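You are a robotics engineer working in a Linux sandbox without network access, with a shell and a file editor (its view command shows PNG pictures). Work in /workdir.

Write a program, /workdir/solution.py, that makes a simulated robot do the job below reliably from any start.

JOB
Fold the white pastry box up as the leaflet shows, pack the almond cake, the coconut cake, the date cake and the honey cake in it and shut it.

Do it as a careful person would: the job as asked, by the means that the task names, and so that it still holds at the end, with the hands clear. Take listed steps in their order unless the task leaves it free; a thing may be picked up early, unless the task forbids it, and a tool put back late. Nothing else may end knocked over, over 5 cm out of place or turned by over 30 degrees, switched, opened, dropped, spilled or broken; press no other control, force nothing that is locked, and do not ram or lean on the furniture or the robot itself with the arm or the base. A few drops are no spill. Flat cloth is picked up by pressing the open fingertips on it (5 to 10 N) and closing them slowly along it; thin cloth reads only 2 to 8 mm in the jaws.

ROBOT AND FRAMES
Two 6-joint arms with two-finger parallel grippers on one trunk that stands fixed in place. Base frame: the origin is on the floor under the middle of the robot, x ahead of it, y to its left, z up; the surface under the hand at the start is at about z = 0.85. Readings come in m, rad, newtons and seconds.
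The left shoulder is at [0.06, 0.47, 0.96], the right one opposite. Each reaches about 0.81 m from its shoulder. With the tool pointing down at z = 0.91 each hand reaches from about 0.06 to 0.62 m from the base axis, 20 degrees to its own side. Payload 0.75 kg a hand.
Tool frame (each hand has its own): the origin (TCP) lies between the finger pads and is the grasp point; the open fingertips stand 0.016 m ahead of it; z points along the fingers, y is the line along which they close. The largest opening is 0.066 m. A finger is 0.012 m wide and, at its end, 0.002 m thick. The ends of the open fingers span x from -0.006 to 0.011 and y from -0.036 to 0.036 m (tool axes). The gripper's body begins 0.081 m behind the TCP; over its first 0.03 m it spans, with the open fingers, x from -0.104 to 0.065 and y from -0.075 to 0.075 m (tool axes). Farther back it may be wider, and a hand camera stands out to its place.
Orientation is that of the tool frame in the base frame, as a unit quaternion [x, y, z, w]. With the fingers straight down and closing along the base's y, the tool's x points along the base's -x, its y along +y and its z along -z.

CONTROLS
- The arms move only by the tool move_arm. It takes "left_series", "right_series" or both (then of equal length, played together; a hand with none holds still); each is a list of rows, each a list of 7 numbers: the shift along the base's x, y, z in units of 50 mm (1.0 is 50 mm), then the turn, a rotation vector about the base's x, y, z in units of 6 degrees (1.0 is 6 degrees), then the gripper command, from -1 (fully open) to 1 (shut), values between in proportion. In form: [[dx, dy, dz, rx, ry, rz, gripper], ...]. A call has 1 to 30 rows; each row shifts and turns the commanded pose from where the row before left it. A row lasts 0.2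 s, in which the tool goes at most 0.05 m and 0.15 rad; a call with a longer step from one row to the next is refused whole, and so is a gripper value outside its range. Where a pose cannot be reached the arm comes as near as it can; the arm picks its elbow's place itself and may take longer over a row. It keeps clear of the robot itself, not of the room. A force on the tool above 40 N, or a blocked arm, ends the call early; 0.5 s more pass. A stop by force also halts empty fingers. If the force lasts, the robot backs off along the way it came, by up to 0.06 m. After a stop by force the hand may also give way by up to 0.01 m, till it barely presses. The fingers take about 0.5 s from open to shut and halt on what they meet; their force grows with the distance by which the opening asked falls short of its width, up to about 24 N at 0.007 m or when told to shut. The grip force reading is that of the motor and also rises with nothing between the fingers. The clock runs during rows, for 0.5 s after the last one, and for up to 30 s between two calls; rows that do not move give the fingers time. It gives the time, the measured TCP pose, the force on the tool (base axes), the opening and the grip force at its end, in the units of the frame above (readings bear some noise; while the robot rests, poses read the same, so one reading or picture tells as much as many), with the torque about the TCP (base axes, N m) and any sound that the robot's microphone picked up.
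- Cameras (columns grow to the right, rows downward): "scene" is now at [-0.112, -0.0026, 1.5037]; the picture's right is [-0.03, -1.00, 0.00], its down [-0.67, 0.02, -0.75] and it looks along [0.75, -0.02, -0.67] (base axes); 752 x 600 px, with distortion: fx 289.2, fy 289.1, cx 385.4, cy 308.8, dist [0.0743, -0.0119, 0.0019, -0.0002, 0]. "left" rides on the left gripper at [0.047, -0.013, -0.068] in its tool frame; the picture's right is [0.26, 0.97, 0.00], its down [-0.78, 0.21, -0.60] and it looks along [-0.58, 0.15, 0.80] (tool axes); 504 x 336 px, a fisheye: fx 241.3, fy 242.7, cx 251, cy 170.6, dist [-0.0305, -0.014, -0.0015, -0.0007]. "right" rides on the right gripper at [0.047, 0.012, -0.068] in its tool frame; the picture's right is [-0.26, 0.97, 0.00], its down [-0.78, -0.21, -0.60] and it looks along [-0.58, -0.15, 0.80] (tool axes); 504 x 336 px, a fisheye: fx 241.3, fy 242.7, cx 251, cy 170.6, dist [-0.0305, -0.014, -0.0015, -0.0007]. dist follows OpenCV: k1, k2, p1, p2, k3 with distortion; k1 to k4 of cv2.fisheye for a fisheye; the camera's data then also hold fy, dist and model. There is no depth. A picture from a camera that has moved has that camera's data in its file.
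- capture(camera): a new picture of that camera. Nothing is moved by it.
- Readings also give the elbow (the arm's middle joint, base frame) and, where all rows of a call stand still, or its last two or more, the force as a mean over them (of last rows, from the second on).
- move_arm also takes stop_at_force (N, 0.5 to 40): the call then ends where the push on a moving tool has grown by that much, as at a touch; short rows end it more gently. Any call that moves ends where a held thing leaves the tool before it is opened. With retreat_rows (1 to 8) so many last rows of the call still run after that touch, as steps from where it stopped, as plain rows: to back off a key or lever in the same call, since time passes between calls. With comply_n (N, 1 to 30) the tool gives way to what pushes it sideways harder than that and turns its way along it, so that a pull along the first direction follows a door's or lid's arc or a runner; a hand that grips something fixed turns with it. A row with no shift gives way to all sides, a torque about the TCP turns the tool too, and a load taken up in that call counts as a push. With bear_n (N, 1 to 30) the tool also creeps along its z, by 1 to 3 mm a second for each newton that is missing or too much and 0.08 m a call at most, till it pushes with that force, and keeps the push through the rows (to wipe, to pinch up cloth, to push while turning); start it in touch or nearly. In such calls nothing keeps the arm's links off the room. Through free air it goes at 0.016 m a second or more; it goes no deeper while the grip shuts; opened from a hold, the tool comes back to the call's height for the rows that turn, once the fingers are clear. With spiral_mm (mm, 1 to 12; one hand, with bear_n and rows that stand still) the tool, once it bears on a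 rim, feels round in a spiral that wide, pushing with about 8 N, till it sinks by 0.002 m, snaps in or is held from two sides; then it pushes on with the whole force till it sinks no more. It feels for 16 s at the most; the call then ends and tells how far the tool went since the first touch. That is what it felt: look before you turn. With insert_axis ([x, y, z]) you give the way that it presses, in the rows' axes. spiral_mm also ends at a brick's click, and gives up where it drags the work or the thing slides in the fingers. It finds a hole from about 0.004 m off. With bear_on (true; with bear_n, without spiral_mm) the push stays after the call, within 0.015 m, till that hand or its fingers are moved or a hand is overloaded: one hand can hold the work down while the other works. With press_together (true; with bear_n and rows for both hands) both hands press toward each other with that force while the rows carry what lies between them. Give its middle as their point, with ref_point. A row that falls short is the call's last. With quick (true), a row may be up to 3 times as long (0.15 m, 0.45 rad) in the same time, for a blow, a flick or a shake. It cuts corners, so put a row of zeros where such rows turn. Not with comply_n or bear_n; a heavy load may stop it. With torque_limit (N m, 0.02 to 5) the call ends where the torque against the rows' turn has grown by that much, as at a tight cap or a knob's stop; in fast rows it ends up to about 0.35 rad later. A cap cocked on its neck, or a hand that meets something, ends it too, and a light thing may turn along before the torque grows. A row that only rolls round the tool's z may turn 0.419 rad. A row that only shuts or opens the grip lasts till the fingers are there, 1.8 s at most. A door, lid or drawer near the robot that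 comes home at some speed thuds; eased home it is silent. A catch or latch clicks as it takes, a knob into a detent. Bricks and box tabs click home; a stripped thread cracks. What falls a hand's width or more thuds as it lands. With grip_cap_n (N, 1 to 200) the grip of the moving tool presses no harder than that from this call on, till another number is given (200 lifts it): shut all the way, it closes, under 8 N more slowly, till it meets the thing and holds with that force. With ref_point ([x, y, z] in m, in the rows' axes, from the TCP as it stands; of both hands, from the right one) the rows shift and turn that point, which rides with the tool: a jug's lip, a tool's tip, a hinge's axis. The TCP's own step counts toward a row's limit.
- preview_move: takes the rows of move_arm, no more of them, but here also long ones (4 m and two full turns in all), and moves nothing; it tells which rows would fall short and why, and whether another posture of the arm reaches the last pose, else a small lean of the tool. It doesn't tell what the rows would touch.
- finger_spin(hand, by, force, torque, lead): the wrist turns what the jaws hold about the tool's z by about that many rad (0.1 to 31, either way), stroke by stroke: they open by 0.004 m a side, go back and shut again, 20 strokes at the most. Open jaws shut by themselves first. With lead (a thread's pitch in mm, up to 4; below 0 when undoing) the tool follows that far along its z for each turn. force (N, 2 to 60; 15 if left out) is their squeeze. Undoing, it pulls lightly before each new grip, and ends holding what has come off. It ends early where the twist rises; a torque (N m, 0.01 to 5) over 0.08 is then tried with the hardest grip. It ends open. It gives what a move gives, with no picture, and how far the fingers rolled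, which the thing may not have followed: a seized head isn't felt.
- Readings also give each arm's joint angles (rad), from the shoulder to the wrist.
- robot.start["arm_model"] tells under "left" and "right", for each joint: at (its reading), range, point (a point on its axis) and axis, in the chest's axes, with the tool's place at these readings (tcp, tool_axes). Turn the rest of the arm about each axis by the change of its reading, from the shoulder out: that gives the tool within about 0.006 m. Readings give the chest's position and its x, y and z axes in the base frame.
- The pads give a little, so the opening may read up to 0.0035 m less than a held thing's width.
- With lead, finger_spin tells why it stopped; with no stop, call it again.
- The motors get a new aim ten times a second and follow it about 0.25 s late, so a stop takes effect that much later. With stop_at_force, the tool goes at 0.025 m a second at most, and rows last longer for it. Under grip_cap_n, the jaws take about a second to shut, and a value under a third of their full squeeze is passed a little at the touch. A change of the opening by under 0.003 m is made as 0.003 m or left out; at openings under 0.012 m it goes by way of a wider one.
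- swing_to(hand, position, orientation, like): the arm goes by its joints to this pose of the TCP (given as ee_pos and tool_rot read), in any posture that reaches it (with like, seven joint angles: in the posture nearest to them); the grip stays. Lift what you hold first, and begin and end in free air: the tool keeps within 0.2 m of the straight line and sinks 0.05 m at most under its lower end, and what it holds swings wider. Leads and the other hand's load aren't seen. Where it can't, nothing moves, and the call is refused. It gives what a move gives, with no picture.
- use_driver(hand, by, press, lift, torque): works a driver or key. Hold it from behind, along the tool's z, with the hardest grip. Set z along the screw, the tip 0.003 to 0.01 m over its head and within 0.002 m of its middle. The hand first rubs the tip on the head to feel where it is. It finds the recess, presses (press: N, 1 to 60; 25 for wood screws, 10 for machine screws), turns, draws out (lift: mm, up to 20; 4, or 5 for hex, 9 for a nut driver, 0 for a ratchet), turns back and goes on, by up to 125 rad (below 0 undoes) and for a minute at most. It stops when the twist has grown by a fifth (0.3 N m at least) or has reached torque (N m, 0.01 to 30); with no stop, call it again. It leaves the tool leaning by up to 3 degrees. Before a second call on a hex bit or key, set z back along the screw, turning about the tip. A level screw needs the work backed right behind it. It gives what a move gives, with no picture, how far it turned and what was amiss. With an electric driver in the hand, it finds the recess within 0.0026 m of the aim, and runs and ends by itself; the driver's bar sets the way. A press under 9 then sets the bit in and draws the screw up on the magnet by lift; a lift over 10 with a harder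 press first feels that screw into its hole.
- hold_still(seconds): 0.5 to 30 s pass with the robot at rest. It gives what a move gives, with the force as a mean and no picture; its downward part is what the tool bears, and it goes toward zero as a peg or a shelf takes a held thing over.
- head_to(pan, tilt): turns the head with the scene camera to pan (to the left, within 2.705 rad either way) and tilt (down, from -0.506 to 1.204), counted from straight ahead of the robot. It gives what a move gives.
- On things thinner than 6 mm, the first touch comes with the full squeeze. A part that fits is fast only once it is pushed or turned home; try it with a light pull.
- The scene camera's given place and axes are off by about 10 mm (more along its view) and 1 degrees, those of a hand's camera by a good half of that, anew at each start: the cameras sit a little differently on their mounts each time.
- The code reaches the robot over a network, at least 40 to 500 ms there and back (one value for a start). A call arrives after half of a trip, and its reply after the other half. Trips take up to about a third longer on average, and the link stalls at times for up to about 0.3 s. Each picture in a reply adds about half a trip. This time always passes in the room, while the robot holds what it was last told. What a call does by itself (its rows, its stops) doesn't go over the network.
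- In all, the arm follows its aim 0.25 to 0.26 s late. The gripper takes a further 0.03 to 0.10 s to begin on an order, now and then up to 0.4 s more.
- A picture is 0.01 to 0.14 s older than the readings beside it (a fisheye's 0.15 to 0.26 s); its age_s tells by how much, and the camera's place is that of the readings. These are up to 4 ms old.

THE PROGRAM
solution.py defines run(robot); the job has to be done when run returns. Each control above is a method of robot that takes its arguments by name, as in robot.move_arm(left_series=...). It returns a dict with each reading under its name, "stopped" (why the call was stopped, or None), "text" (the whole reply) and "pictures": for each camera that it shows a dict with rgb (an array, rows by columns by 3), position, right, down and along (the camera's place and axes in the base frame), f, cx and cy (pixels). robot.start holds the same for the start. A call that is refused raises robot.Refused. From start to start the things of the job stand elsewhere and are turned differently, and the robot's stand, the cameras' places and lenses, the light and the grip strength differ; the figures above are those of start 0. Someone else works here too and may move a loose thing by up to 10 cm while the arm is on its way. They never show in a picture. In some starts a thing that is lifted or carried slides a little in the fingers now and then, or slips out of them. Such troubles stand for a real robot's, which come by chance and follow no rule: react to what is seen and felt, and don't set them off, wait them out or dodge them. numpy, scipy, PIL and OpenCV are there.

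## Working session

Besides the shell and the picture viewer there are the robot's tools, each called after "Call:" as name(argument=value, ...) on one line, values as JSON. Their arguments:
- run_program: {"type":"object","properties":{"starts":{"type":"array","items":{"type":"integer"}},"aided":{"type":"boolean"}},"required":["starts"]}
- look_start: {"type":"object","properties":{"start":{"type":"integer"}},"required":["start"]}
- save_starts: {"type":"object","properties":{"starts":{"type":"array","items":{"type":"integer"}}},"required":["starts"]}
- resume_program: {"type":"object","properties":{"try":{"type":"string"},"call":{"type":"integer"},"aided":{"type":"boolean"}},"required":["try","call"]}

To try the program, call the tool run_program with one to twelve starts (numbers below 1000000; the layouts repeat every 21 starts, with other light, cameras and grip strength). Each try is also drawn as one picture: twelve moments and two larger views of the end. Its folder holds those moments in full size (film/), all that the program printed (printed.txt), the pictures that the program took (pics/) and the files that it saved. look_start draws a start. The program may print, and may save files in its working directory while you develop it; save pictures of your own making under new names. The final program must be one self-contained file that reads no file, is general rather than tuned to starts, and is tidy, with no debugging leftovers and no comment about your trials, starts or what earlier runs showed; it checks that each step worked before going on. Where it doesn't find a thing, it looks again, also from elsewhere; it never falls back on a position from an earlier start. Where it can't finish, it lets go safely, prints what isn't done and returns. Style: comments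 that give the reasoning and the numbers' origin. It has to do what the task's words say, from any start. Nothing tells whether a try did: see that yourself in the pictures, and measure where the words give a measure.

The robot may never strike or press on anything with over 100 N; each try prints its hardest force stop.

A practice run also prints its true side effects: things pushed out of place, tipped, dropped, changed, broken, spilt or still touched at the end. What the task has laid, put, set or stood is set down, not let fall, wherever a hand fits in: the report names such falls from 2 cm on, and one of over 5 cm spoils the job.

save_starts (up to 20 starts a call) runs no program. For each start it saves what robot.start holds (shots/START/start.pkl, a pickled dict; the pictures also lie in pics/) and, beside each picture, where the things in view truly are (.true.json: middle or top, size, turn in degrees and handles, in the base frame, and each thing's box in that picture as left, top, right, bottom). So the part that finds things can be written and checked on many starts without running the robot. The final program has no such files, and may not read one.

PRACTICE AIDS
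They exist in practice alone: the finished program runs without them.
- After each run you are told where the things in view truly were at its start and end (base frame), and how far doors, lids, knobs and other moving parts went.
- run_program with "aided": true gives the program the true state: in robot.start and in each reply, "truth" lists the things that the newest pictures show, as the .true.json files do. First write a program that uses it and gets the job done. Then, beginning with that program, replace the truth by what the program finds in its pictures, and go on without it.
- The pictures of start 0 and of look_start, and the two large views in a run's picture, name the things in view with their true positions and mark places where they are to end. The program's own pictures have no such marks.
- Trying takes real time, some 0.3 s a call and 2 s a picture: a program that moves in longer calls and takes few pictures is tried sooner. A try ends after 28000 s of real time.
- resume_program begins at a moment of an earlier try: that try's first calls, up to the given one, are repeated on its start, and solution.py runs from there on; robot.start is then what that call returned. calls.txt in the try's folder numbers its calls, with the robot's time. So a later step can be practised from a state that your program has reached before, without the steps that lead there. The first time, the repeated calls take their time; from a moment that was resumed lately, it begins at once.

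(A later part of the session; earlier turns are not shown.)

```bash
cd /workdir && cat dev/old/xl.py dev/old/x14.py dev/old/x15.py; cat dev/dbg.py
```

```text
def poses(s, **deg):
    q = s.b.angles()
    for n, a in deg.items(): q[FLAPS.index(n.replace("_", " "))] = a * DEG
    return panel_poses(q)

def swing(s, goal, peak=56):
    H, b, at = s.H, s.b, s.at
    p = np.array([-HALF_U, -0.015, 0.026])
    def grip(a=0.0): return at(apply(about(np.array([0, LID_V, CARD / 2]), -X, a * DEG), p), tilted(0, 14 - 0.55 * a), -X)
    T = grip()
    H.move({L: [Step(up(T, 0.06), 0.035), T, Step(T, 0.0)]}, rest=2, free=False)
    b.x[b.BOX] = goal[0], goal[1], goal[2] * DEG
    H.go(L, up(T, 0.003), up(grip(), 0.003), grip(), free=False); cheat(H); say(H, "carried", L)
    s.hold(R, (0.025, 0.19, 0.004), tilted(-35, 14), 12); H.move(s.firm); s.firm = {}
    H.go(L, *[Step(grip(a), push=(0, 0, 1.5)) for a in np.linspace(8, peak, 6)], rest=3, free=False); say(H, "swung", L)
    H.go(L, *[grip(a) for a in np.linspace(peak, 20, 4)[1:]], free=False)
    H.move({L: [grip(14), grip(7), grip(0), grip(0), Step(grip(), 0.035), Step(grip(), 0.035), up(grip(), 0.06)], R: [up(H.aim(R), 0.012), up(H.aim(R), 0.035), up(H.aim(R), 0.08)]}, free=False)
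    s.expect(lid=19); say(H, "propped")

def wing(s, h, lean, holder, tilt=36):
    H = s.H; sg = 1 if h == R else -1; o = sg * X; r = 0.0374; pad = s.padder((sg * LID_U, 0.207), o, -sg, lean)
    H.go(h, pad(r + 0.02, 0, 48, 0.064, lift=0.07), pad(r + 0.02, 0, 48, 0.064, lift=0.008), rest=2); cheat(H); see(H, h, loud=True)
    H.go(h, pad(0.022, 0, 48, 0.064, lift=0.005)); say(H, "under", h)
    s.hold(L if h == R else R, *holder, 23, side=-3 * o)
    def step(a): return pad(ramp(a, (14, 38), (0.0225, 0.028)), a, ramp(a, (14, 38, 60, 80, 130), (48, 32, 24, 24, tilt)), ramp(a, (30, 110), (0.064, 0.028)), push=5 * (Z * cs(a)[0] - o * cs(a)[1]))
    H.move({h: [step(a) for a in (14, 14, 26, 38, 50, 62, 75)], **s.firm}, stride=0.05, swing=0.15); s.firm = {}; say(H, "75", h)
    if not FAKE and things(LOG[-1][3]).get(h + " lid wing", {}).get("now", 99) < 30: raise Trouble("wing")
    H.go(h, *map(step, (90, 104, 118, 132)), rest=1, stride=0.05, swing=0.15); say(H, "132", h)
    def down(a, N): return pad(r - 0.009, a, tilt, 0.028, push=N * (Z * cs(a)[0] - o * cs(a)[1]))
    H.go(h, down(150, 8), down(163, 12), rest=1, free=False); say(H, "over", h)
    for N in (17,): H.go(h, down(170, N), rest=3, free=False); say(H, f"over {N}", h)
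    H.go(h, down(150, 0), down(125, 0), pad(r - 0.005, 100, tilt, 0.028), pad(r + 0.035, 75, tilt, 0.028), free=False); say(H, "rest")
    other = L if h == R else R
    H.move({other: [up(H.aim(other), 0.02), up(H.aim(other), 0.07)], h: [up(H.aim(h), 0.03)]}, free=False); s.expect(**{h + "_wing": 90}); say(H, "let go")

def clamp(s, u, near, far, lean, push=(0, 0, 0), gap=None, pitch=None):
    near, far = np.array([u, *near]), np.array([u, *far]); g = unit(far - near) if pitch is None else np.array([0, *cs(pitch)])
    return Step(s.at((near + far) / 2, np.cross(g, X) + np.tan(lean * DEG) * X, g), np.linalg.norm(far - near) if gap is None else gap, s.F(push))

def hook(s, u, point, pitch, depth, gap, lean, push=(0, 0, 0)):
    c, sn = cs(pitch); far = np.array(point[1:]) + depth * np.array([sn, -c])
    return clamp(s, u, far - gap * np.array([c, sn]), far, lean, push, pitch=pitch)

def lift(s):
    H = s.H; lid0 = s.deg("lid")
    def grip(back): return s.at(apply(poses(s, back=back, lid=lid0)["left wing"], (-LID_U - 0.023, 0.205, 0)), tilted(0, ramp(back, (0, 91), (5, 48))), -X)
    H.go(L, Step(up(grip(0), 0.06), 0.035), up(grip(0), 0.03), rest=2); cheat(H); see(H, L, loud=True)
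    s.hold(R, (0.0, -0.015, 0.004), tilted(-32, 12), 14, y=X)
    H.move({L: [grip(0), Step(grip(0), 0.0), grip(0), grip(0)], **s.firm}, free=False); s.firm = {}; say(H, "pinched", L)
    H.go(L, *map(grip, np.linspace(9, 93, 10)), rest=2, free=False); say(H, "raised", L); H.photo("scene"); say(H, "")
    H.go(L, *map(grip, (80, 65, 50)), Step(grip(50), 0.035), grip(50), pose(p=s.F((-0.01, -0.045, 0.05))) @ grip(50), free=False)
    H.photo("scene"); s.expect(back=46); say(H, "let go", L)

def tuck(s, u=-0.05, lean=15, peak=118):
    H = s.H; lid0, back0 = s.deg("lid"), s.deg("back")
    def edge(back, out=0.0): return apply(poses(s, back=back, lid=lid0, tuck=0)["tuck"], (u, 0.302 + out, 0))
    def rise(back, depth=0.025):
        a = back + lid0
        return hook(s, u, edge(back), ramp(a, (75, 110), (0, 16)), depth, ramp(a, (60, 105), (OPEN, 0.02)), ramp(a, (60, 105), (lean, 0)))
    H.go(L, rise(back0 - 5, -0.04), rise(back0 - 5, 0.025), *map(rise, np.linspace(back0, 90, 6)), rest=1); say(H, "hooked", L)
    def fork(back, t, gap=0.0, lead=0):
        P = poses(s, back=back, lid=lid0, tuck=t)["tuck"]; p = apply(P, (u, TUCK_V + 0.009, 0))[1:]
        return clamp(s, u, p, p, 0, gap=gap, pitch=back + lid0 + t + lead - 90)
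    H.go(L, fork(89, 0, 0.015), fork(89, 0), fork(89, 0), free=False); say(H, "forked", L)
    H.go(L, *[fork(89 - 76 * t, peak * t, lead=6 * min(1, 3 * t)) for t in np.linspace(0.1, 1, 10)], rest=2, free=False); say(H, "bent", L); H.photo("scene"); say(H, "")
    H.go(L, fork(23, 90), fork(35, 62), fork(35, 62, 0.03), fork(35, 62, 0.05), free=False); say(H, "opened", L)
    H.move({L: [up(H.aim(L), 0.07)], R: [up(H.aim(R), 0.08)]}, rest=2, free=False); H.photo('scene'); s.expect(back=35, tuck=60); say(H, "let go", L)

def carry(s, goal, other=None):
    H, b = s.H, s.b
    def grip(): return s.at((-HALF_U, -0.015, 0.026), tilted(0, 8), -X)
    T = grip()
    H.move({L: [Step(up(T, 0.07), 0.035), T, Step(T, 0.0)], **(other or {})}, rest=2, free=False)
    b.x[b.BOX] = goal[0], goal[1], goal[2] * DEG
    H.go(L, up(T, 0.003), up(grip(), 0.003), grip(), grip(), Step(grip(), 0.035), grip(), up(grip(), 0.06), s.at((-0.2, -0.02, 0.12), tilted(15, 0), -X), free=False); cheat(H); say(H, "carried", L)

def pack(s, cakes, lean=27):
    H, b = s.H, s.b
    for (name, t), slot in zip(cakes.items(), ((-0.045, -0.02), (-0.015, 0.024), (0.015, -0.02), (0.045, 0.024))):
        width = t["size"][1]; put = s.at((*slot, CARD + 0.006), tilted(-lean, 0), -Y); spin = 0
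        if name.startswith("date"): spin = wrap(2 * ((t["yaw"] + 90) * DEG - np.arctan2(put[1, 1], put[0, 1]))) / 2
        Rp = turn(spin * Z) @ put[:3, :3]; take = pose(Rp, np.array([*t["centre"][:2], 0.854 + 0.006]) - Rp @ TIP)
        H.go(R, Step(up(take, 0.085), width + 0.018), up(take, 0.03), take, rest=1)
        H.go(R, Step(take, 0.0), rest=4, free=False, grip_cap_n=4); say(H, "gripped " + name, R)
        H.go(R, up(take, 0.02), up(take, 0.075), up(put, 0.075), up(put, 0.025), rest=1); say(H, "over", R); H.trim(R)
        H.go(R, up(put, 0.008), put, rest=1, free=False); say(H, "down", R)
        H.go(R, Step(put, width + 0.007), put, put, up(put, 0.02), up(put, 0.08), free=False); H.arm[R].bias = np.zeros(3)
    H.go(R, Step(H.aim(R), 0.0), grip_cap_n=200)

def shut(s, u=-0.02, lean=18):
    H, at = s.H, s.at; back0, lid0, t0 = s.deg("back"), s.deg("lid"), s.deg("tuck")
    def on_lid(back, lid, a): return apply(poses(s, back=back, lid=lid)["lid"], (u, TUCK_V - a, -CARD / 2))
    def on_tuck(lid, t, r): return apply(poses(s, back=90, lid=lid, tuck=t)["tuck"], (u, TUCK_V + r, -CARD / 2))
    def pull(back, lid, push=(0, 0, 0), pitch=0, a=0.026):
        if back + lid < 90: return hook(s, u, on_lid(back, lid, 0), 0, a, OPEN, lean, push)
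        return hook(s, u, on_lid(back, lid, a), pitch, 0, OPEN, lean, push)
    stop = at((0.02, -0.083, 0.02), tilted(-38, 26), -X)
    H.move({R: [Step(pose(p=s.F((0.02, -0.03, 0.07))) @ stop, 0.0), pose(p=s.F((0, -0.015, 0))) @ stop, stop],
            L: [pull(back0 - 6, lid0, a=-0.05), pull(back0 - 6, lid0)]}); say(H, "behind", L)
    H.go(L, *[pull(a, lid0) for a in np.linspace(back0, 91, 8)], rest=1, free=False); say(H, "upright", L)
    for lids in ((28, 35), (42, 48), (54, 60)):
        H.go(L, *[pull(92, a, push=(0, -1, -1)) for a in lids], rest=1, free=False); say(H, f"lid {lids[-1]}", L)
    behind = at((0.03, 0.089, 0.022), tilted(-40, -6), -X)
    H.go(R, pose(p=s.F((0, -0.02, 0))) @ stop, at((0.13, -0.1, 0.05), tilted(-35, 10), -X), at((0.13, 0.12, 0.05), tilted(-40, -6), -X), pose(p=s.F((0, 0.025, 0.005))) @ behind, behind, Step(behind, push=s.F((0, -2, 0))), free=False); say(H, "backed", R)
    def squeeze(lid, t, N, out=0.0): return clamp(s, u, on_tuck(lid, t, 0.022)[1:] - (out, 0), on_lid(90, lid, 0.028)[1:], lean, (0, N, -1.5))
    H.go(L, pull(90, 63, (0, 0, -1), 6), squeeze(65, t0, 0, 0.012), squeeze(66, t0, 0), rest=1, free=False); say(H, "astride", L)
    H.move({L: [squeeze(67, 80, 3), squeeze(68, 95, 5), squeeze(70, 110, 6)], R: [Step(behind, push=s.F((0, -5, 0)))]}, rest=2, free=False); say(H, "tuck in", L)
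    H.go(L, squeeze(73, 110, 6), squeeze(76, 108, 6), squeeze(79.5, 105, 5), rest=2, free=False); say(H, "entered", L)
    far = on_lid(90, 80, 0.028)
    H.move({L: [hook(s, u, far, 30, 0, 0.045, lean, (0, 0, -2)), hook(s, u, far, 20, 0, 0.056, lean, (0, 0, -2)), hook(s, u, far, 14, 0, OPEN, lean, (0, 0, -2))], R: [behind]}, free=False); say(H, "astride off", L)
    H.go(L, pull(90, 84, (0, 0, -5), 10, 0.028), pull(90, 88, (0, 0, -7), 8, 0.028), pull(90, 91, (0, 0, -9), 8, 0.028), rest=3, free=False); say(H, "pressed", L)
    H.move({L: [up(H.aim(L), 0.01), up(H.aim(L), 0.07), at((-0.17, 0, 0.15), tilted(10, 0), Y)], R: [pose(p=s.F((0, 0.02, 0))) @ behind, pose(p=s.F((0.12, 0.02, 0.1))) @ behind]}, free=False); say(H, "free", L)
    H.note(H.robot.hold_still(seconds=4)); say(H, "later"); H.photo("scene"); say(H, "")

def work(robot):
    H, _ = restore(robot, "/workdir/runs/038_start63/tray.pkl"); s = Lab(H); b, at = s.b, s.at; s.firm = {}; LOG.append((0, "start", {}, robot.start))
    H.go(R, at((0.2, -0.05, 0.1), tilted(-30, 0), -X))
    swing(s, (0.28, 0.11, -89))
    wing(s, L, 0, ((0.012, 0.19, 0.004), tilted(-35, 16)))
    H.go(L, at((-0.06, 0.16, 0.09), tilted(25, 0), -X))
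    wing(s, R, 10, ((-0.02, 0.195, 0.0035), tilted(18, 0)))
    H.photo("scene"); save(H, "wings")
    H.go(R, Step(at((0.08, 0.03, 0.11), tilted(-35, 10), -Y), 0.0), at((0.03, 0.0, 0.11), tilted(-32, 12), X))
    lift(s); save(H, "lifted"); tuck(s); H.photo(L); save(H, "tuck")

def work(robot):
    H, _ = restore(robot, "/workdir/runs/042_start63/tuck.pkl"); s = Lab(H); b, at = s.b, s.at; s.firm = {}; LOG.append((0, "start", {}, robot.start))
    cakes = {n: dict(centre=c, size=z, yaw=y) for n, c, z, y in (("date", (0.327, -0.145), (0.053, 0.036), -104), ("honey", (0.399, -0.101), (0.044, 0.044), 0), ("coconut", (0.443, -0.173), (0.046, 0.046), 0), ("almond", (0.371, -0.217), (0.046, 0.046), 0))}
    H.go(R, at((0.1, 0.0, 0.11), tilted(-25, 5), -Y), hand_at((0.37, -0.12, 0.96), (0, 0.3, -1), -X))
    carry(s, (0.325, 0.095, -90)); H.photo("scene"); cheat(H); see(H, L, loud=True)
    pack(s, cakes)
    H.move({R: [at((0.1, -0.05, 0.11), tilted(-25, 10), -X)], L: [at((-0.16, 0.08, 0.17), tilted(15, 0), Y)]}, rest=2); see(H, L, loud=True); H.photo(R); H.photo("scene"); cheat(H); say(H, "packed"); save(H, "packed")
    shut(s)


import pickle, os, sys, time
LOG = []
OUT = open('out.txt', 'w')
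FAKE = os.getcwd() == "/tmp"
ALIAS = {"front wall": "front", "wall top": "top", "inner wall": "inner", "back wall": "back", "lid flap": "tuck", "left lid wing": "left wing", "right lid wing": "right wing"}
def things(reply):
    return {ALIAS.get(n, n): t for t in reply.get("truth", []) for n in [t["name"].replace("white pastry box ", "")]}
def short(n): return ''.join(w[0] for w in n.split()) if ' ' in n else n[:2]
SHOWN = {}
def brief(reply):
    t = things(reply); b = t.get("white pastry box"); now = {}
    if b: now["box"] = f"{round(b['centre'][0] * 1000)},{round(b['centre'][1] * 1000)},{b['yaw']:.0f}" + (f"/t{b['tilt']}" if b['tilt'] else "")
    for n, v in sorted(t.items()):
        if "now" in v: now[short(n)] = f"{v['now']:.0f}".replace("-0", "0")
        elif "cake" in n or "salver" in n: now[n[:3]] = ",".join(str(round(c * 1000)) for c in v["centre"]) + (f"/t{v['tilt']}" if v.get('tilt', 0) > 4 else "")
    s = " ".join(f"{k}={v}" for k, v in now.items() if SHOWN.get(k, "0") != v); SHOWN.update(now)
    return s
class Spy:
    def __init__(self, robot):
        self.robot, self.start, self.n, self.Refused = robot, robot.start, 0, robot.Refused
    def __getattr__(self, name):
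        def call(**kw):
            r = getattr(self.robot, name)(**kw)
            self.n += 1
            LOG.append((self.n, name, kw, {k: v for k, v in r.items() if k != "pictures"}))
            return r
        return call
def vec(v, n=0): return ",".join(f"{x:.{n}f}".replace("-0", "0") if abs(x) < 0.5 * 10**-n else f"{x:.{n}f}" for x in v)
def note(*a): print(*a, file=OUT, flush=True)
def caller():
    f = sys._getframe(2); names = []
    while f and f.f_code.co_name not in ("work", "run", "stage"):
        if f.f_code.co_name not in ("go", "move", "play", "_look", "_play", "<listcomp>"): names.append(f"{f.f_code.co_name}:{f.f_lineno}" if not names else f.f_code.co_name)
        f = f.f_back
    return names[0] if names else "?"
def flatten(o):
    if type(o).__module__ not in ("builtins", "numpy") and type(o).__name__ in globals() and hasattr(o, "__dict__"):
        return ("OBJ", type(o).__name__, {k: flatten(v) for k, v in o.__dict__.items() if k != "robot"})
    if type(o) is dict: return {k: flatten(v) for k, v in o.items() if k != "pictures"}
    if type(o) is list: return [flatten(v) for v in o]
    return o
def inflate(o):
    if type(o) is tuple and len(o) == 3 and isinstance(o[0], str) and o[0] == "OBJ":
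        c = globals()[o[1]]; x = c.__new__(c); x.__dict__.update({k: inflate(v) for k, v in o[2].items()}); return x
    if type(o) is dict: return {k: inflate(v) for k, v in o.items()}
    if type(o) is list: return [inflate(v) for v in o]
    return o
def save(job, name):
    n = job.hands.robot.n
    pickle.dump((n, flatten(job)), open(f"at_{n}_{name}.pkl", "wb")); note(f"== {name} call {n}")
def restore(robot, path, cls):
    n, job = pickle.load(open(path, "rb"))
    job = inflate(job); job.__class__ = cls; H = job.hands; H.robot = robot; robot.n = n; job.belief = H.belief
    for h in HANDS: H.arm[h].belief, H.arm[h].chain = H.belief, H.belief.chain[h]
    if FAKE: robot.robot.cmd = {h: H.arm[h].sent for h in HANDS}
    return job
def start_number():
    return int(os.environ.get("START") or os.getcwd().split("start")[-1].split("_")[0])

_real_play = Hands.play
def _play(self, steps, rest, options):
    if FAKE:
        tr = {h: [Step(self.aim(h), self.arm[h].gap)] + steps.get(h, []) for h in HANDS}
        n = max(map(len, tr.values())); pick = lambda h, i: tr[h][min(i, len(tr[h]) - 1)]
        d, i = min((clear.between(pick("left", i).T, pick("left", i).gap, pick("right", i).T, pick("right", i).gap), i) for i in range(1, n))
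        if d[0] < 0.02: print(f"call {self.robot.n + 1} {caller()}: row {i}/{n - 1} hands {d[0] * 1000:.0f} mm L {d[1]} R {d[2]}")
        for h in steps:
            m = max(np.arccos(min(1, -s.T[2, 2])) / DEG for s in steps[h]); LEANS[caller().split(":")[0], h] = max(m, LEANS.get((caller().split(":")[0], h), 0))
    aims = {h: steps[h][-1].T for h in steps}
    out = _real_play(self, steps, rest, options)
    B = inverse(self.belief.box()); s = f"[{self.robot.n} {self.reply['time']:.0f}s] {caller()}"
    for h in steps:
        tip = apply(B, self.tip(h))
        s += f" {h[0].upper()} {vec(tip * 1000)} off {vec((tip - apply(B @ aims[h], TIP)) * 1000)} F {vec(B[:3, :3] @ self.force(h))} op {self.opening(h) * 1000:.1f}"
    note(s, "|", brief(self.reply), self.reply.get("heard") or "", ("STOP " + out[0][8:75]) if out[0] else "")
    return out
Hands.play = _play
LEANS = {}
if FAKE:
    sys.path.insert(0, "/workdir/dev"); import clear

CHEAT = True
_real_see = Belief.see
def _see(self, name, photo, guesses=({},)):
    if FAKE:
        self.assume_angles(guesses[0]); self.P[self.BOX, self.BOX] = np.eye(3) * 1e-6
        return 0.9
    n = LOG[-1][0] if LOG else 0; before = (self.x.copy(), self.P.copy()); t0 = time.process_time()
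    pickle.dump((flatten(self), name, guesses, LOG[-1][3].get("truth") if LOG else None), open(f"see_{n}.pkl", "wb"))
    share = _real_see(self, name, photo, guesses)
    t = things(LOG[-1][3]) if LOG else {}; b = t.get("white pastry box"); s = ""
    if b: s = "err " + vec(np.r_[(self.x[self.BOX][:2] - b["centre"][:2]) * 1000, wrap(self.x[self.BOX][2] - b["yaw"] * DEG) / DEG])
    else: s = "box " + vec(self.x[self.BOX] * (1000, 1000, 1 / DEG))
    for f in FLAPS:
        e = self.angle(f) / DEG
        if f in t:
            if abs(e - t[f]["now"]) > 3: s += f" {short(f)} {e:.0f}/{t[f]['now']:.0f}"
            if CHEAT and share >= SEEN and abs(e - t[f]["now"]) > (25 if f in ("top", "inner") else 14): self.assume_angles({f: (t[f]["now"], 3)}); s += "!!"
        elif not t and any(f in g for g in guesses): s += f" {short(f)} {e:.0f}"
    note(f"  ({n}) see {name} {share:.2f} {time.process_time() - t0:.1f}s {s}")
    return share
Belief.see = _see

def stage(cls, *names):
    for name in names:
        def wrapped(self, *a, _f=getattr(cls, name), _n=name, **k):
            if not FAKE: save(self, "_".join([_n] + [x for x in a if isinstance(x, str)]))
            return _f(self, *a, **k)
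        setattr(cls, name, wrapped)
if FAKE:
    _real_opening = Hands.opening
    def _opening(self, h):
        f = sys._getframe(1).f_code.co_name
        if f == "fold_ear": return 0.006
        if f in ("take_wall", "crease_front", "raise_lid", "bend_tuck"): return 0.002
        if "cake" in f: return 0.04
        return _real_opening(self, h)
    Hands.opening = _opening
    fit_mount = lambda photo, mount, *a: mount
    _real_salver = find_salver
    def find_salver(photo, camera):
        job = sys._getframe(1).f_locals["self"]
        return (0.9, job.salver) if hasattr(job, "salver") else _real_salver(photo, camera)
    _real_press = Tray.press_tabs
    def _press(self, a): _real_press(self, a); self.hands.clicks = 2
    Tray.press_tabs = _press
def run(robot):
    robot = Spy(robot)
    try: work(robot)
    except Trouble as e:
        note("TROUBLE", e); print("TROUBLE", e, caller() if FAKE else "")
        if FAKE: raise
    finally:
        pickle.dump(LOG, open("log.pkl", "wb"))
        if FAKE and os.environ.get("LEANS"): print({f"{k[0]} {k[1][0]}": round(v) for k, v in LEANS.items() if v > 38})
```

```bash
cd /workdir && cat dev/o.sh; for s in 21 23 24 25 30 33 37; do echo "--- $s"; awk '/== raise_side_right/{f=1} /== fold_ears_right/{f=0} f' runs/044_start$s/out.txt | grep -E "raise_side|see" | cut -c1-170 | head -24; done
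```

```text
#!/bin/bash
cut -c1-200 /workdir/runs/$1/out.txt
--- 21
== raise_side_right call 26
  (28) see right 0.66 0.2s err 2,1,0
[31 54s] raise_side:1203 R 122,1,39 off 2,1,7 F 6,-4,-2 op 40.5 L -25,-3,2 off -2,-3,-2 F -4,1,25 op 0.0 |   
[32 57s] raise_side:1205 R 121,3,30 off 2,3,2 F -6,6,-2 op 39.4 | box=375,82,-87  
[33 61s] raise_side:1206 R 73,-6,46 off -9,-6,5 F -7,6,0 op 39.7 | box=375,82,-86  
[34 66s] raise_side:1210 R 41,-8,11 off 1,-8,-5 F 4,-1,12 op 27.4 |   
[35 68s] raise_side:1213 R 83,2,84 off -1,2,2 F -5,4,0 op 39.7 |   
  (37) see right 0.70 0.3s err 1,-1,-1 rs 3/0
[38 71s] raise_side:1203 R 123,4,39 off 3,4,5 F 6,-5,-1 op 39.7 |   
[39 74s] raise_side:1205 R 119,1,29 off -1,1,0 F -6,6,-1 op 40.2 | box=375,82,-87  
[40 78s] raise_side:1206 R 72,-6,43 off -10,-6,2 F -6,6,-1 op 40.2 | box=376,84,-85 rs=4  
[41 83s] raise_side:1210 R 40,-8,11 off 0,-8,-5 F 3,0,15 op 26.7 |   
[42 85s] raise_side:1213 R 83,2,81 off -1,2,-1 F -5,6,-1 op 40.5 |   
  (44) see right 0.71 0.3s err 1,-2,-1
[45 88s] raise_side:1203 R 120,4,37 off 0,4,6 F 6,-6,-1 op 40.5 |   
[46 92s] raise_side:1206 R 82,2,41 off 0,2,0 F -2,7,0 op 40.8 | rs=67  
[47 97s] raise_side:1210 R 43,3,23 off 3,3,7 F 9,-3,21 op 27.1 | box=377,84,-85 rbe=-77 rfe=-77 rs=160  
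[48 99s] raise_side:1213 R 85,1,79 off 1,1,-2 F -5,6,0 op 40.5 | box=376,84,-85 rbe=-40 rfe=-39 rs=89  
  (50) see right 0.62 0.1s err 1,-2,0 rs 92/88
--- 23
== raise_side_right call 31
  (33) see right 0.75 0.1s err 3,-1,-1
[36 69s] raise_side:1203 R 122,2,34 off 2,2,2 F 4,-4,0 op 40.5 L -25,-3,1 off -2,-3,-2 F -1,2,23 op 0.0 |   
[37 72s] raise_side:1205 R 121,0,26 off 1,0,-2 F -5,5,-2 op 39.7 |   
[38 76s] raise_side:1206 R 90,3,46 off 8,3,5 F 9,-2,9 op 41.9 | box=371,18,-86 rs=58  
[39 81s] raise_side:1210 R 35,-1,22 off -5,-1,7 F 0,0,20 op 24.5 | box=371,17,-86 rbe=-76 rfe=-76 rs=160  
[40 83s] raise_side:1213 R 84,2,79 off 0,2,-2 F -3,5,-1 op 40.0 | rbe=-39 rfe=-39 rs=89  
  (42) see right 0.67 0.2s err 2,-2,0 rs 92/88
--- 24
== raise_side_right call 34
  (36) see right 0.70 0.2s err 1,-2,-1
[39 71s] raise_side:1203 R 124,1,38 off 4,1,6 F 8,-5,-2 op 40.4 L -23,-5,3 off 0,-5,0 F -5,0,24 op 0.0 |   
[40 74s] raise_side:1205 R 120,-2,25 off 0,-2,-4 F -8,5,-1 op 40.4 |   
[41 78s] raise_side:1206 R 73,-9,42 off -8,-9,1 F -8,5,-1 op 40.4 | box=373,89,-89 rs=1  
[42 83s] raise_side:1210 R 43,-12,9 off 3,-12,-6 F 6,-2,16 op 27.3 |   
[43 84s] raise_side:1213 R 86,0,80 off 2,0,-2 F -6,5,-0 op 39.7 |   
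  (45) see right 0.71 0.3s err 2,-2,-1
[46 88s] raise_side:1203 R 121,4,39 off 1,4,5 F 6,-6,-1 op 39.7 |   
[47 91s] raise_side:1205 R 121,1,27 off 1,1,-1 F -9,6,0 op 39.8 |   
[48 95s] raise_side:1206 R 86,5,40 off 4,5,0 F -3,6,-1 op 40.7 | box=375,92,-88 rs=60  
[49 100s] raise_side:1210 R 43,3,21 off 2,3,5 F 8,-1,19 op 25.9 | rbe=-74 rfe=-74 rs=159  
[50 102s] raise_side:1213 R 85,3,80 off 0,3,-1 F -6,5,0 op 40.5 | rbe=-36 rfe=-36 rs=87  
  (52) see right 0.63 0.6s err 2,-3,-1
--- 25
== raise_side_right call 37
  (39) see right 0.71 0.2s err 4,6,0
[42 83s] raise_side:1203 R 119,1,32 off -1,1,0 F 6,-4,-1 op 40.5 L -21,-3,1 off 2,-3,-2 F -3,5,24 op 0.0 |   
[43 86s] raise_side:1205 R 123,2,25 off 3,2,-4 F -8,5,-1 op 39.7 | box=365,85,-94  
[44 90s] raise_side:1206 R 77,-3,43 off -5,-3,2 F -6,4,-1 op 40.2 | box=367,88,-93 rs=5  
[45 95s] raise_side:1210 R 44,-6,11 off 3,-6,-5 F 5,0,18 op 26.7 |   
[46 97s] raise_side:1213 R 87,2,81 off 3,2,0 F -5,5,-1 op 40.2 |   
  (48) see right 0.71 0.2s err 4,4,1
[49 101s] raise_side:1203 R 122,2,36 off 2,2,2 F 7,-5,0 op 40.2 |   
[50 105s] raise_side:1206 R 82,0,40 off 0,0,-1 F -3,6,0 op 41.5 | box=367,89,-93 rs=66  
[51 110s] raise_side:1210 R 44,1,22 off 3,1,6 F 11,-3,22 op 26.7 | rbe=-78 rfe=-78 rs=161  
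[52 112s] raise_side:1213 R 85,0,79 off 1,0,-2 F -7,4,0 op 40.2 | rbe=-40 rfe=-40 rs=90  
  (54) see right 0.61 0.1s err 4,3,1 rs 92/89
--- 30
== raise_side_right call 42
  (44) see right 0.65 0.2s err 1,-1,0
[47 87s] raise_side:1203 R 119,2,34 off -1,2,1 F 7,-6,-2 op 40.3 L -25,-1,2 off -2,-1,-1 F -3,3,23 op 0.0 |   
[48 90s] raise_side:1205 R 119,-2,25 off -1,-2,-3 F -7,7,-1 op 39.6 |   
[49 94s] raise_side:1206 R 70,-8,40 off -11,-8,-1 F -7,5,0 op 40.3 | box=382,95,-83  
[50 99s] raise_side:1210 R 39,-12,9 off -1,-12,-6 F 7,-4,16 op 27.1 |   
[51 100s] raise_side:1213 R 84,2,79 off 0,2,-2 F -5,7,0 op 40.6 |   
  (53) see right 0.68 0.3s err 0,-3,0
[54 104s] raise_side:1203 R 122,4,38 off 2,4,4 F 6,-6,-1 op 40.6 |   
[55 107s] raise_side:1205 R 121,2,25 off 1,2,-4 F -7,7,-1 op 40.3 | box=381,95,-83  
[56 111s] raise_side:1206 R 70,-9,41 off -12,-9,1 F -8,6,-1 op 40.0 | box=382,96,-82  
[57 116s] raise_side:1210 R 41,-10,10 off 0,-10,-6 F 5,-4,14 op 26.6 |   
[58 118s] raise_side:1213 R 86,2,78 off 2,2,-4 F -5,6,0 op 40.0 |   
  (60) see right 0.70 0.2s err 1,-4,-1
[61 122s] raise_side:1203 R 122,4,36 off 2,4,5 F 7,-8,-1 op 40.0 |   
[62 125s] raise_side:1205 R 123,3,27 off 3,3,-2 F -6,6,-1 op 40.3 |   
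[63 129s] raise_side:1206 R 70,-8,41 off -11,-8,0 F -7,6,0 op 39.6 | box=383,97,-82  
[64 134s] raise_side:1210 R 39,-8,11 off -2,-8,-5 F 1,1,15 op 27.1 | box=383,96,-82  
[65 136s] raise_side:1213 R 85,3,81 off 1,3,0 F -4,6,0 op 40.6 |   
  (67) see right 0.72 0.3s err 1,-3,0
[68 140s] raise_side:1203 R 122,2,38 off 2,2,3 F 5,-7,0 op 40.6 |   
[69 143s] raise_side:1205 R 122,2,28 off 2,2,-1 F -6,8,-2 op 40.3 | rbe=1 rs=6  
[70 147s] raise_side:1206 R 80,-2,38 off -1,-2,-3 F 3,1,-4 op 41.4 | box=383,97,-82 rs=69  
[71 152s] raise_side:1210 R 44,2,22 off 3,2,6 F 7,-2,20 op 26.3 | rbe=-76 rfe=-76 rs=160  
--- 33
== raise_side_right call 24
  (26) see right 0.69 0.2s err 9,2,0
[29 51s] raise_side:1203 R 122,0,36 off 2,0,3 F 5,-4,-1 op 40.4 L -24,-3,1 off -1,-3,-2 F 1,6,23 op 0.0 |   
[30 55s] raise_side:1205 R 122,-1,24 off 2,-1,-4 F -6,5,-2 op 40.4 | box=371,46,-93 rs=1  
[31 59s] raise_side:1206 R 83,2,40 off 2,2,0 F -2,5,-1 op 40.8 | box=372,48,-92 rs=67  
[32 64s] raise_side:1210 R 42,1,20 off 2,1,5 F 4,0,20 op 26.5 | rbe=-76 rfe=-76 rs=160  
[33 65s] raise_side:1213 R 84,-2,82 off 0,-2,1 F -5,5,0 op 40.1 | rbe=-39 rfe=-39 rs=88  
  (35) see right 0.61 0.4s err 8,0,0 rs 91/88
--- 37
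== raise_side_right call 29
  (31) see right 0.73 0.1s err 3,6,0
[34 61s] raise_side:1203 R 121,2,36 off 1,2,4 F 7,-4,-1 op 40.3 L -23,-3,2 off 0,-3,-2 F -3,1,23 op 0.0 |   
[35 65s] raise_side:1205 R 122,1,25 off 2,1,-3 F -6,4,-2 op 40.5 | box=367,92,-94  
[36 68s] raise_side:1206 R 76,-6,43 off -5,-6,2 F -8,4,-2 op 40.5 | box=368,93,-93 rs=3  
[37 74s] raise_side:1210 R 45,-8,8 off 4,-8,-7 F 5,-2,14 op 27.3 |   
[38 75s] raise_side:1213 R 84,1,81 off 0,1,-1 F -6,4,-1 op 39.7 |   
  (40) see right 0.73 0.3s err 2,4,0
[41 79s] raise_side:1203 R 123,3,38 off 2,3,4 F 6,-4,-0 op 39.7 |   
[42 82s] raise_side:1205 R 121,2,27 off 2,2,-1 F -7,5,0 op 40.3 |   
[43 86s] raise_side:1206 R 81,-1,41 off -1,-1,0 F -3,5,0 op 40.8 | box=369,95,-92 rs=68  
[44 91s] raise_side:1210 R 40,-2,20 off 0,-2,5 F 2,1,19 op 25.0 | box=369,94,-92 rbe=-74 rfe=-74 rs=159  
[45 92s] raise_side:1213 R 85,1,81 off 1,1,-1 F -6,5,-1 op 39.7 | rbe=-36 rfe=-36 rs=88  
  (47) see right 0.66 0.6s err 2,3,0 rs 91/87
```

```bash
cd /workdir && for s in 21 23 24 25 30 33 37; do echo "--- $s"; awk '/== raise_side_left/{f=1} /== raise_side_right/{f=0} f' runs/044_start$s/out.txt | grep -E "raise_side:120[356]|hold:|see|STOP" | cut -c1-170 | head -12; done; for s in 21 23 24 25 30 33 37; do echo "--- $s"; awk '/== crease_front/{f=1} /== roll_front/{f=0} f' runs/044_start$s/out.txt | grep -E "crease_front|see|STOP|carry" | cut -c1-150 | head -22 | sed 's/crease_front/cf/' ; done | head -90
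```

```text
--- 21
  (11) see left 0.47 0.1s err -2,0,-1
[13 20s] hold:1062 R 26,-1,2 off 3,-1,-1 F -4,4,18 op 0.0 |   
[14 21s] raise_side:1203 L -121,0,31 off -1,0,-2 F -4,-5,-1 op 40.5 R 25,-1,2 off 2,-1,-2 F 3,2,22 op 0.0 |   
[15 24s] raise_side:1205 L -121,1,28 off -1,1,-1 F 4,5,-1 op 40.5 | ls=3  
[16 28s] raise_side:1206 L -81,-1,41 off 1,-1,0 F -1,3,-2 op 40.8 | box=377,83,-87 ls=68  
[17 31s] raise_side:1210 L -47,0,27 off -7,0,12 F -4,-2,5 op 28.5 | lbe=-28 lfe=-28 ls=146  STOP in row 9 (left hand): the force on the tool passed its limit at 40 
  (20) see left 0.52 0.5s err -1,1,0
  (25) see left 0.56 0.6s err 0,0,0
--- 23
  (16) see left 0.80 0.1s err 0,0,0
[18 29s] hold:1062 R 23,-3,3 off 0,-3,-1 F -2,3,19 op 0.0 |   
[19 30s] raise_side:1203 L -121,0,35 off -1,0,2 F -4,-5,0 op 40.5 R 23,-3,3 off 0,-3,-1 F 1,3,22 op 0.0 |   
[20 33s] raise_side:1205 L -119,0,28 off 1,0,-1 F 5,5,-2 op 39.5 |   
[21 37s] raise_side:1206 L -81,0,52 off 1,0,11 F -4,-1,9 op 40.5 | box=373,18,-88 ls=74  
  (25) see left 0.74 0.6s err -1,0,0
  (30) see left 0.72 0.1s err -1,-1,0
--- 24
  (19) see left 0.75 0.1s err 0,-1,-1
[21 36s] hold:1062 R 25,-3,2 off 2,-3,-2 F -8,4,18 op 0.0 | ls=1  
[22 38s] raise_side:1203 L -119,-1,31 off 1,-1,-2 F -2,-5,0 op 40.4 R 25,-3,2 off 2,-3,-2 F 2,2,20 op 0.0 |   
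[23 41s] raise_side:1205 L -119,-1,31 off 1,-1,2 F 3,5,-0 op 40.4 | box=374,90,-90 ls=4  
[24 45s] raise_side:1206 L -82,-3,40 off 0,-3,-1 F -1,4,0 op 41.2 | box=374,89,-90 ls=65  
[25 47s] raise_side:1210 L -46,-2,28 off -5,-2,12 F -18,-11,33 op 27.6 | lbe=-32 lfe=-32 ls=147  STOP in row 10 (left hand): the force on the tool passed its limit at 40
  (28) see left 0.68 0.4s err 0,-1,-1
  (33) see left 0.72 0.1s err 0,-2,-1 lfe -38/-41
--- 25
  (27) see left 0.76 0.1s err 0,4,0
[29 54s] hold:1062 R 23,-3,4 off 0,-3,1 F 5,-2,19 op 0.0 |   
[30 55s] raise_side:1203 L -120,0,33 off 0,0,0 F -4,-4,-1 op 40.5 R 23,-3,4 off 0,-3,1 F 8,0,24 op 0.0 |   
[31 59s] raise_side:1205 L -118,0,27 off 1,0,-1 F 3,5,-1 op 39.7 | ls=3  
[32 63s] raise_side:1206 L -82,0,39 off 0,0,-2 F -1,5,-3 op 41.5 | lfe=0 ls=68  
  (36) see left 0.71 0.1s err 0,3,0
--- 30
  (32) see left 0.74 0.1s err -2,-2,-1
[34 61s] hold:1062 R 22,-7,1 off -1,-7,-2 F -3,1,16 op 0.0 |   
[35 62s] raise_side:1203 L -120,1,33 off 0,1,1 F -4,-4,-1 op 40.3 R 21,-6,1 off -2,-6,-2 F 1,3,22 op 0.0 |   
[36 66s] raise_side:1205 L -123,2,27 off -3,2,-2 F 5,5,-2 op 40.3 | box=382,96,-85 ls=2  
[37 69s] raise_side:1206 L -82,0,39 off 0,0,-2 F 0,4,-1 op 41.1 | box=382,95,-85 ls=63  
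  (41) see left 0.77 0.2s err -1,-3,0
--- 33
  (14) see left 0.74 0.1s err 5,0,0
[16 26s] hold:1062 R 25,-3,2 off 2,-3,-1 F -1,1,19 op 0.0 |   
[17 27s] raise_side:1203 L -122,-3,33 off -2,-3,0 F -4,-6,-1 op 40.4 R 25,-3,2 off 2,-3,-1 F 1,2,20 op 0.0 |   
[18 30s] raise_side:1205 L -122,1,28 off -3,1,-1 F 5,5,-1 op 40.4 | box=375,50,-93 ls=2  
[19 34s] raise_side:1206 L -83,0,42 off -1,0,1 F -1,5,1 op 41.1 | ls=65  
  (23) see left 0.73 0.1s err 5,0,0
--- 37
  (19) see left 0.77 0.1s err -1,4,0
[21 35s] hold:1062 R 24,-3,7 off 1,-3,3 F -2,1,20 op 0.0 |   
[22 36s] raise_side:1203 L -120,-1,33 off 0,-1,1 F -2,-5,0 op 40.3 R 24,-3,7 off 1,-3,3 F 3,1,24 op 0.0 |   
[23 40s] raise_side:1205 L -120,-2,28 off -1,-2,-1 F 3,3,-1 op 39.7 | ls=4  
[24 44s] raise_side:1206 L -82,-1,40 off 0,-1,-1 F -3,4,-1 op 41.0 | ls=67  
  (28) see left 0.76 0.1s err 0,3,0
--- 21
== cf call 74
  (76) see left 0.52 0.1s err 3,4,0
[78 154s] carry_wall:1124 L -89,-17,25 off -2,-2,-1 F -4,-6,4 op 2.1 | box=422,103,-90 ls=90  
  (80) see left 0.70 0.1s err 2,-1,-1
[81 156s] cf:1284 R 170,-67,90 off -1,-1,0 F -5,4,-1 op 0.0 |   
[83 163s] cf:1289 L -30,-160,59 off 0,0,-1 F -5,-2,-1 op 40.2 R 25,40,4 off 1,0,0 F -8,5,20 op 0.0 |   
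  (84) see left 0.45 0.1s err 2,0,-1
[85 167s] cf:1291 L -28,-171,27 off 2,-2,0 F 1,1,2 op 29.6 | box=428,99,-92 fr=3 in=-1 to=-1  
[86 169s] cf:1293 L -31,-118,58 off -1,4,0 F 0,-1,-4 op 29.6 | fr=6 in=0 to=0  
[87 171s] cf:1296 L -30,-119,42 off 0,0,-3 F 1,1,2 op 0.0 |   
[88 172s] cf:1299 L -29,-147,85 off 1,1,-1 F -1,0,-3 op 40.5 |   
[89 174s] cf:1289 L -30,-160,60 off 0,0,0 F -4,-3,-1 op 40.5 |   
  (90) see left 0.52 0.1s err 0,1,0
[91 178s] cf:1291 L -31,-170,28 off -1,0,1 F 1,0,2 op 30.2 | box=432,97,-93 fr=4 to=-1  
[92 180s] cf:1293 L -29,-123,56 off 1,-1,-1 F 1,-2,-5 op 30.6 | fr=30 in=7 to=8  
[93 183s] cf:1296 L -27,-121,42 off 3,-2,-2 F 1,2,0 op 2.1 | fr=32 in=12 to=11  
[94 186s] cf:1305 L -30,-117,21 off 0,6,8 F -4,-5,14 op 2.1 R 132,3,87 off 2,3,-3 F -6,6,-1 op 0.0 | box=427,100,-93 fr=8 in=114 lfe=110 ls=
[95 190s] cf:1308 L -31,-149,72 off -1,0,-1 F -1,0,-3 op 29.9 | box=427,101,-91 fr=9 in=59 lfe=90 ls=91 to=1  
[96 191s] cf:1310 L -131,-59,110 off -1,1,0 F -3,-6,-1 op 0.0 |   
  (98) see right 0.58 0.2s err 1,-2,-1 fr 5/9 to 23/1 in 46/59
--- 23
== cf call 66
  (68) see left 0.81 0.1s err 2,1,0
[70 143s] carry_wall:1124 L -88,-17,28 off -1,-2,2 F -4,-5,4 op 2.2 | box=424,31,-90  
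  (72) see left 0.78 0.1s err 1,-1,0
[73 147s] cf:1284 R 166,-82,89 off 0,-1,-1 F -5,4,0 op 0.0 |   
[75 153s] cf:1289 L -31,-160,61 off -1,0,1 F -6,-3,0 op 40.5 R 26,38,2 off 2,-2,-1 F -1,2,20 op 0.0 |   
  (76) see left 0.70 0.1s err 0,1,0
[77 158s] cf:1291 L -29,-170,28 off 1,-1,1 F 1,0,3 op 30.2 | box=429,29,-92 fr=1  
[78 160s] cf:1293 L -32,-117,57 off -2,5,-1 F 0,-1,-4 op 30.2 | fr=0  
[79 162s] cf:1296 L -29,-121,44 off 1,-2,0 F 0,0,2 op 0.0 |   
[80 164s] cf:1299 L -28,-149,85 off 2,-1,-1 F -1,0,-4 op 40.5 |   
[81 166s] cf:1289 L -29,-159,61 off 1,1,1 F -5,-3,-1 op 40.5 |   
  (82) see left 0.71 0.1s err -2,1,0
[83 170s] cf:1291 L -29,-172,27 off 1,-3,0 F 1,0,2 op 30.0 | box=432,27,-93 in=2 to=5  
[84 173s] cf:1293 L -27,-126,55 off 3,-4,-2 F -1,-3,-4 op 30.6 | fr=21 in=12 to=19  
[85 175s] cf:1296 L -27,-125,43 off 3,-6,-1 F 1,-2,3 op 2.2 | fr=29 in=10 to=16  
[86 179s] cf:1305 L -31,-114,22 off -1,8,9 F -5,-4,10 op 2.2 R 131,0,90 off 1,0,0 F -4,4,0 op 0.0 | box=428,32,-93 fr=6 in=106 lfe=104 ls=92
[87 182s] cf:1308 L -30,-150,72 off 0,-1,-2 F 0,0,-3 op 30.0 | box=428,32,-92 fr=8 in=56 lfe=91 ls=90 to=9  
[88 184s] cf:1310 L -131,-60,110 off -1,0,0 F -4,-4,-1 op 0.0 |   
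  (90) see right 0.68 0.1s err 0,1,0 fr 3/8 to 18/9 in 42/56
--- 24
== cf call 76
  (78) see left 0.75 0.1s err 4,2,-1
[80 159s] carry_wall:1124 L -88,-17,27 off -1,-2,1 F -2,-3,1 op 2.0 | box=471,103,-89/t1  
  (82) see left 0.77 0.1s err 4,-3,-1 lbe 87/91
[83 162s] cf:1284 R 164,-129,90 off -1,-2,0 F -8,4,0 op 0.0 |   
[85 168s] cf:1289 L -29,-160,62 off 1,0,2 F -4,-3,-1 op 40.3 R 27,36,3 off 3,-3,-1 F -3,2,19 op 0.0 | box=471,103,-89  
  (86) see left 0.64 0.1s err 4,-2,-1 lbe 88/91
[87 173s] cf:1291 L -31,-170,28 off -1,-1,1 F 1,1,2 op 30.0 | box=477,101,-92 rbe=90  
[88 175s] cf:1293 L -32,-119,57 off -2,3,-1 F 0,1,-4 op 30.0 |   
[89 177s] cf:1296 L -31,-121,42 off -1,-1,-2 F 0,1,2 op 0.0 |   
[90 178s] cf:1299 L -31,-149,85 off -1,-1,-1 F 0,1,-3 op 40.4 |   
[91 180s] cf:1289 L -31,-157,61 off -1,3,1 F -3,-3,0 op 40.4 |   
  (92) see left 0.64 0.1s err 3,-2,-1
[93 184s] cf:1291 L -30,-171,30 off 0,-1,2 F 0,0,2 op 30.0 | box=483,99,-95  
[94 187s] cf:1293 L -32,-120,58 off -2,3,1 F -1,-1,-3 op 30.0 |   
[95 189s] cf:1296 L -28,-122,41 off 2,-3,-4 F -1,0,2 op 0.0 |   
[96 190s] cf:1299 L -28,-150,86 off 2,-2,0 F 1,0,-4 op 40.4 |   
[97 192s] cf:1289 L -32,-159,62 off -2,1,2 F -3,-4,-1 op 40.4 |   
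  (98) see left 0.65 0.2s err 3,-2,-1
[99 197s] cf:1291 L -29,-171,28 off 1,-2,1 F 0,0,2 op 30.0 | box=489,96,-97  
[100 199s] cf:1293 L -32,-119,58 off -2,3,1 F 0,-1,-3 op 30.0 |   
[101 201s] cf:1296 L -29,-121,45 off 1,-1,0 F 0,0,2 op 0.0 |   
--- 25
== cf call 78
  (80) see left 0.71 0.0s err 4,9,0
[82 174s] carry_wall:1124 L -88,-15,27 off -2,0,1 F -5,-6,5 op 2.1 | box=423,95,-90  
  (84) see left 0.71 0.1s err 3,6,0
[85 178s] cf:1284 R 163,-91,90 off 0,0,0 F -7,4,0 op 0.0 |   
[87 184s] cf:1289 L -30,-159,61 off 0,1,1 F -5,-3,0 op 40.5 R 27,41,4 off 3,1,1 F -6,5,21 op 0.0 |   
  (88) see left 0.64 0.1s err 2,7,0
[89 189s] cf:1291 L -31,-170,28 off -1,0,1 F 1,0,2 op 30.2 | box=430,92,-92 fr=1 in=-1 to=-1  
[90 192s] cf:1293 L -33,-119,59 off -3,3,2 F 0,0,-5 op 30.2 |   
[91 194s] cf:1296 L -30,-122,43 off 0,-3,-1 F 2,0,1 op 0.0 |   
[92 196s] cf:1299 L -31,-148,85 off -1,0,-1 F 0,0,-3 op 40.5 |   
[93 198s] cf:1289 L -31,-159,59 off -1,1,-1 F -5,-3,-1 op 40.5 |   
  (94) see left 0.63 0.1s err 1,8,0
[95 202s] cf:1291 L -29,-169,29 off 1,1,2 F 1,0,2 op 29.9 | box=436,89,-95 rbe=91 to=0  
[96 205s] cf:1293 L -32,-119,61 off -2,3,3 F 0,-1,-4 op 29.9 |   
[97 207s] cf:1296 L -29,-121,45 off 1,-2,1 F 1,0,1 op 0.0 |   
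[98 209s] cf:1299 L -28,-148,88 off 2,0,2 F 0,1,-4 op 40.5 |   
[99 211s] cf:1289 L -30,-158,61 off 0,2,1 F -4,-3,-1 op 40.5 |   
  (100) see left 0.64 0.1s err 1,8,1 in 2/-1
[101 216s] cf:1291 L -31,-171,26 off -1,-2,-1 F 1,0,2 op 29.9 | box=442,88,-97 fr=0 in=0 to=1  
[102 218s] cf:1293 L -32,-117,57 off -2,5,0 F 1,-1,-3 op 29.9 |   
[103 220s] cf:1296 L -30,-122,42 off 0,-3,-2 F 1,1,2 op 0.0 |   
--- 30
== cf call 98
```

```bash
cd /workdir && cat dev/pics.py; ls runs/044_start21 runs/044_start21/film; ls runs/044_start32/pics; grep -n "CARD =\|^HALF_U\|^LID_V\|^TUCK_V\|^WALL\|^EAR_V\|^ROLL_V\|^LID_U\|CARD," dev/p2_box.py | head
```

```text
import sys,glob,cv2,numpy as np
# usage: pics.py cols scale run:idx[,idx][:x0,y0,x1,y1] ...   (idx = k-th picture taken by the program, or a file stem)
cols,scale=int(sys.argv[1]),float(sys.argv[2]); ims=[]
for a in sys.argv[3:]:
    p=a.split(':'); d=glob.glob(f'/workdir/runs/{p[0]}')[0]
    fs=[f for f in sorted(glob.glob(d+'/pics/*.png')) if '/000_' not in f]
    for i in p[1].split(','):
        if i[0]=='f': f=sorted(glob.glob(d+'/film/*.png'))[int(i[1:])]
        else: f=fs[int(i)] if i.lstrip('-').isdigit() else f'{d}/pics/{i}.png'
        im=cv2.imread(f)
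        if len(p)>2: x0,y0,x1,y1=map(int,p[2].split(',')); im=im[y0:y1,x0:x1]
        im=cv2.resize(im,None,fx=scale,fy=scale,interpolation=cv2.INTER_CUBIC)
        cv2.putText(im,p[0][-7:]+' '+i+' '+f.split('/')[-1][:-4],(4,14),0,0.5,(0,255,0),1); ims.append(im)
h=max(i.shape[0] for i in ims); w=max(i.shape[1] for i in ims)
ims=[cv2.copyMakeBorder(i,0,h-i.shape[0],0,w-i.shape[1],0) for i in ims]
while len(ims)%cols: ims.append(ims[0]*0)
cv2.imwrite('/workdir/v/a.png',np.vstack([np.hstack(ims[i:i+cols]) for i in range(0,len(ims),cols)]))
runs/044_start21:
at_118_roll_front.pkl
at_136_roll_front.pkl
at_26_raise_side_right.pkl
at_50_fold_ears_right.pkl
at_5_drag_blank.pkl
at_5_make_room.pkl
at_62_fold_ears_left.pkl
at_74_crease_front.pkl
at_99_roll_front.pkl
at_9_raise_side_left.pkl
calls.txt
film
film.png
log.pkl
out.txt
pics
printed.txt
see_0.pkl
see_105.pkl
see_11.pkl
see_114.pkl
see_115.pkl
see_117.pkl
see_125.pkl
see_132.pkl
see_133.pkl
see_135.pkl
see_142.pkl
see_151.pkl
see_152.pkl
see_160.pkl
see_161.pkl
see_169.pkl
see_170.pkl
see_178.pkl
see_179.pkl
see_2.pkl
see_20.pkl
see_25.pkl
see_28.pkl
see_3.pkl
see_37.pkl
see_44.pkl
see_50.pkl
see_56.pkl
see_60.pkl
see_62.pkl
see_70.pkl
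see_74.pkl
see_76.pkl
see_8.pkl
see_80.pkl
see_84.pkl
see_90.pkl
see_98.pkl
solution.py

runs/044_start21/film:
00_0s.png
01_20s.png
02_47s.png
03_66s.png
04_83s.png
05_105s.png
06_133s.png
07_159s.png
08_190s.png
09_227s.png
10_282s.png
11_325s.png
000_left.json
000_left.png
000_right.json
000_right.png
000_scene.json
000_scene.png
002_left.json
002_left.png
003_right.json
003_right.png
006_right.json
006_right.png
007_scene.json
007_scene.png
009_right.json
009_right.png
010_scene.json
010_scene.png
012_right.json
012_right.png
013_scene.json
013_scene.png
7:CARD = 0.0028                      # thickness; the creases lie in the middle of it
8:HALF_U, HALF_V = 0.0865, 0.0765    # floor panel, middle to crease
9:WALL = 0.0455                      # crease to rim
10:EAR_V = 0.0731                     # the ears' creases
11:LID_U, LID_V, TUCK_V = 0.0826, 0.1222, 0.265
12:ROLL_V = (-0.1214, -0.1283)        # the two creases of the front wall's top
```

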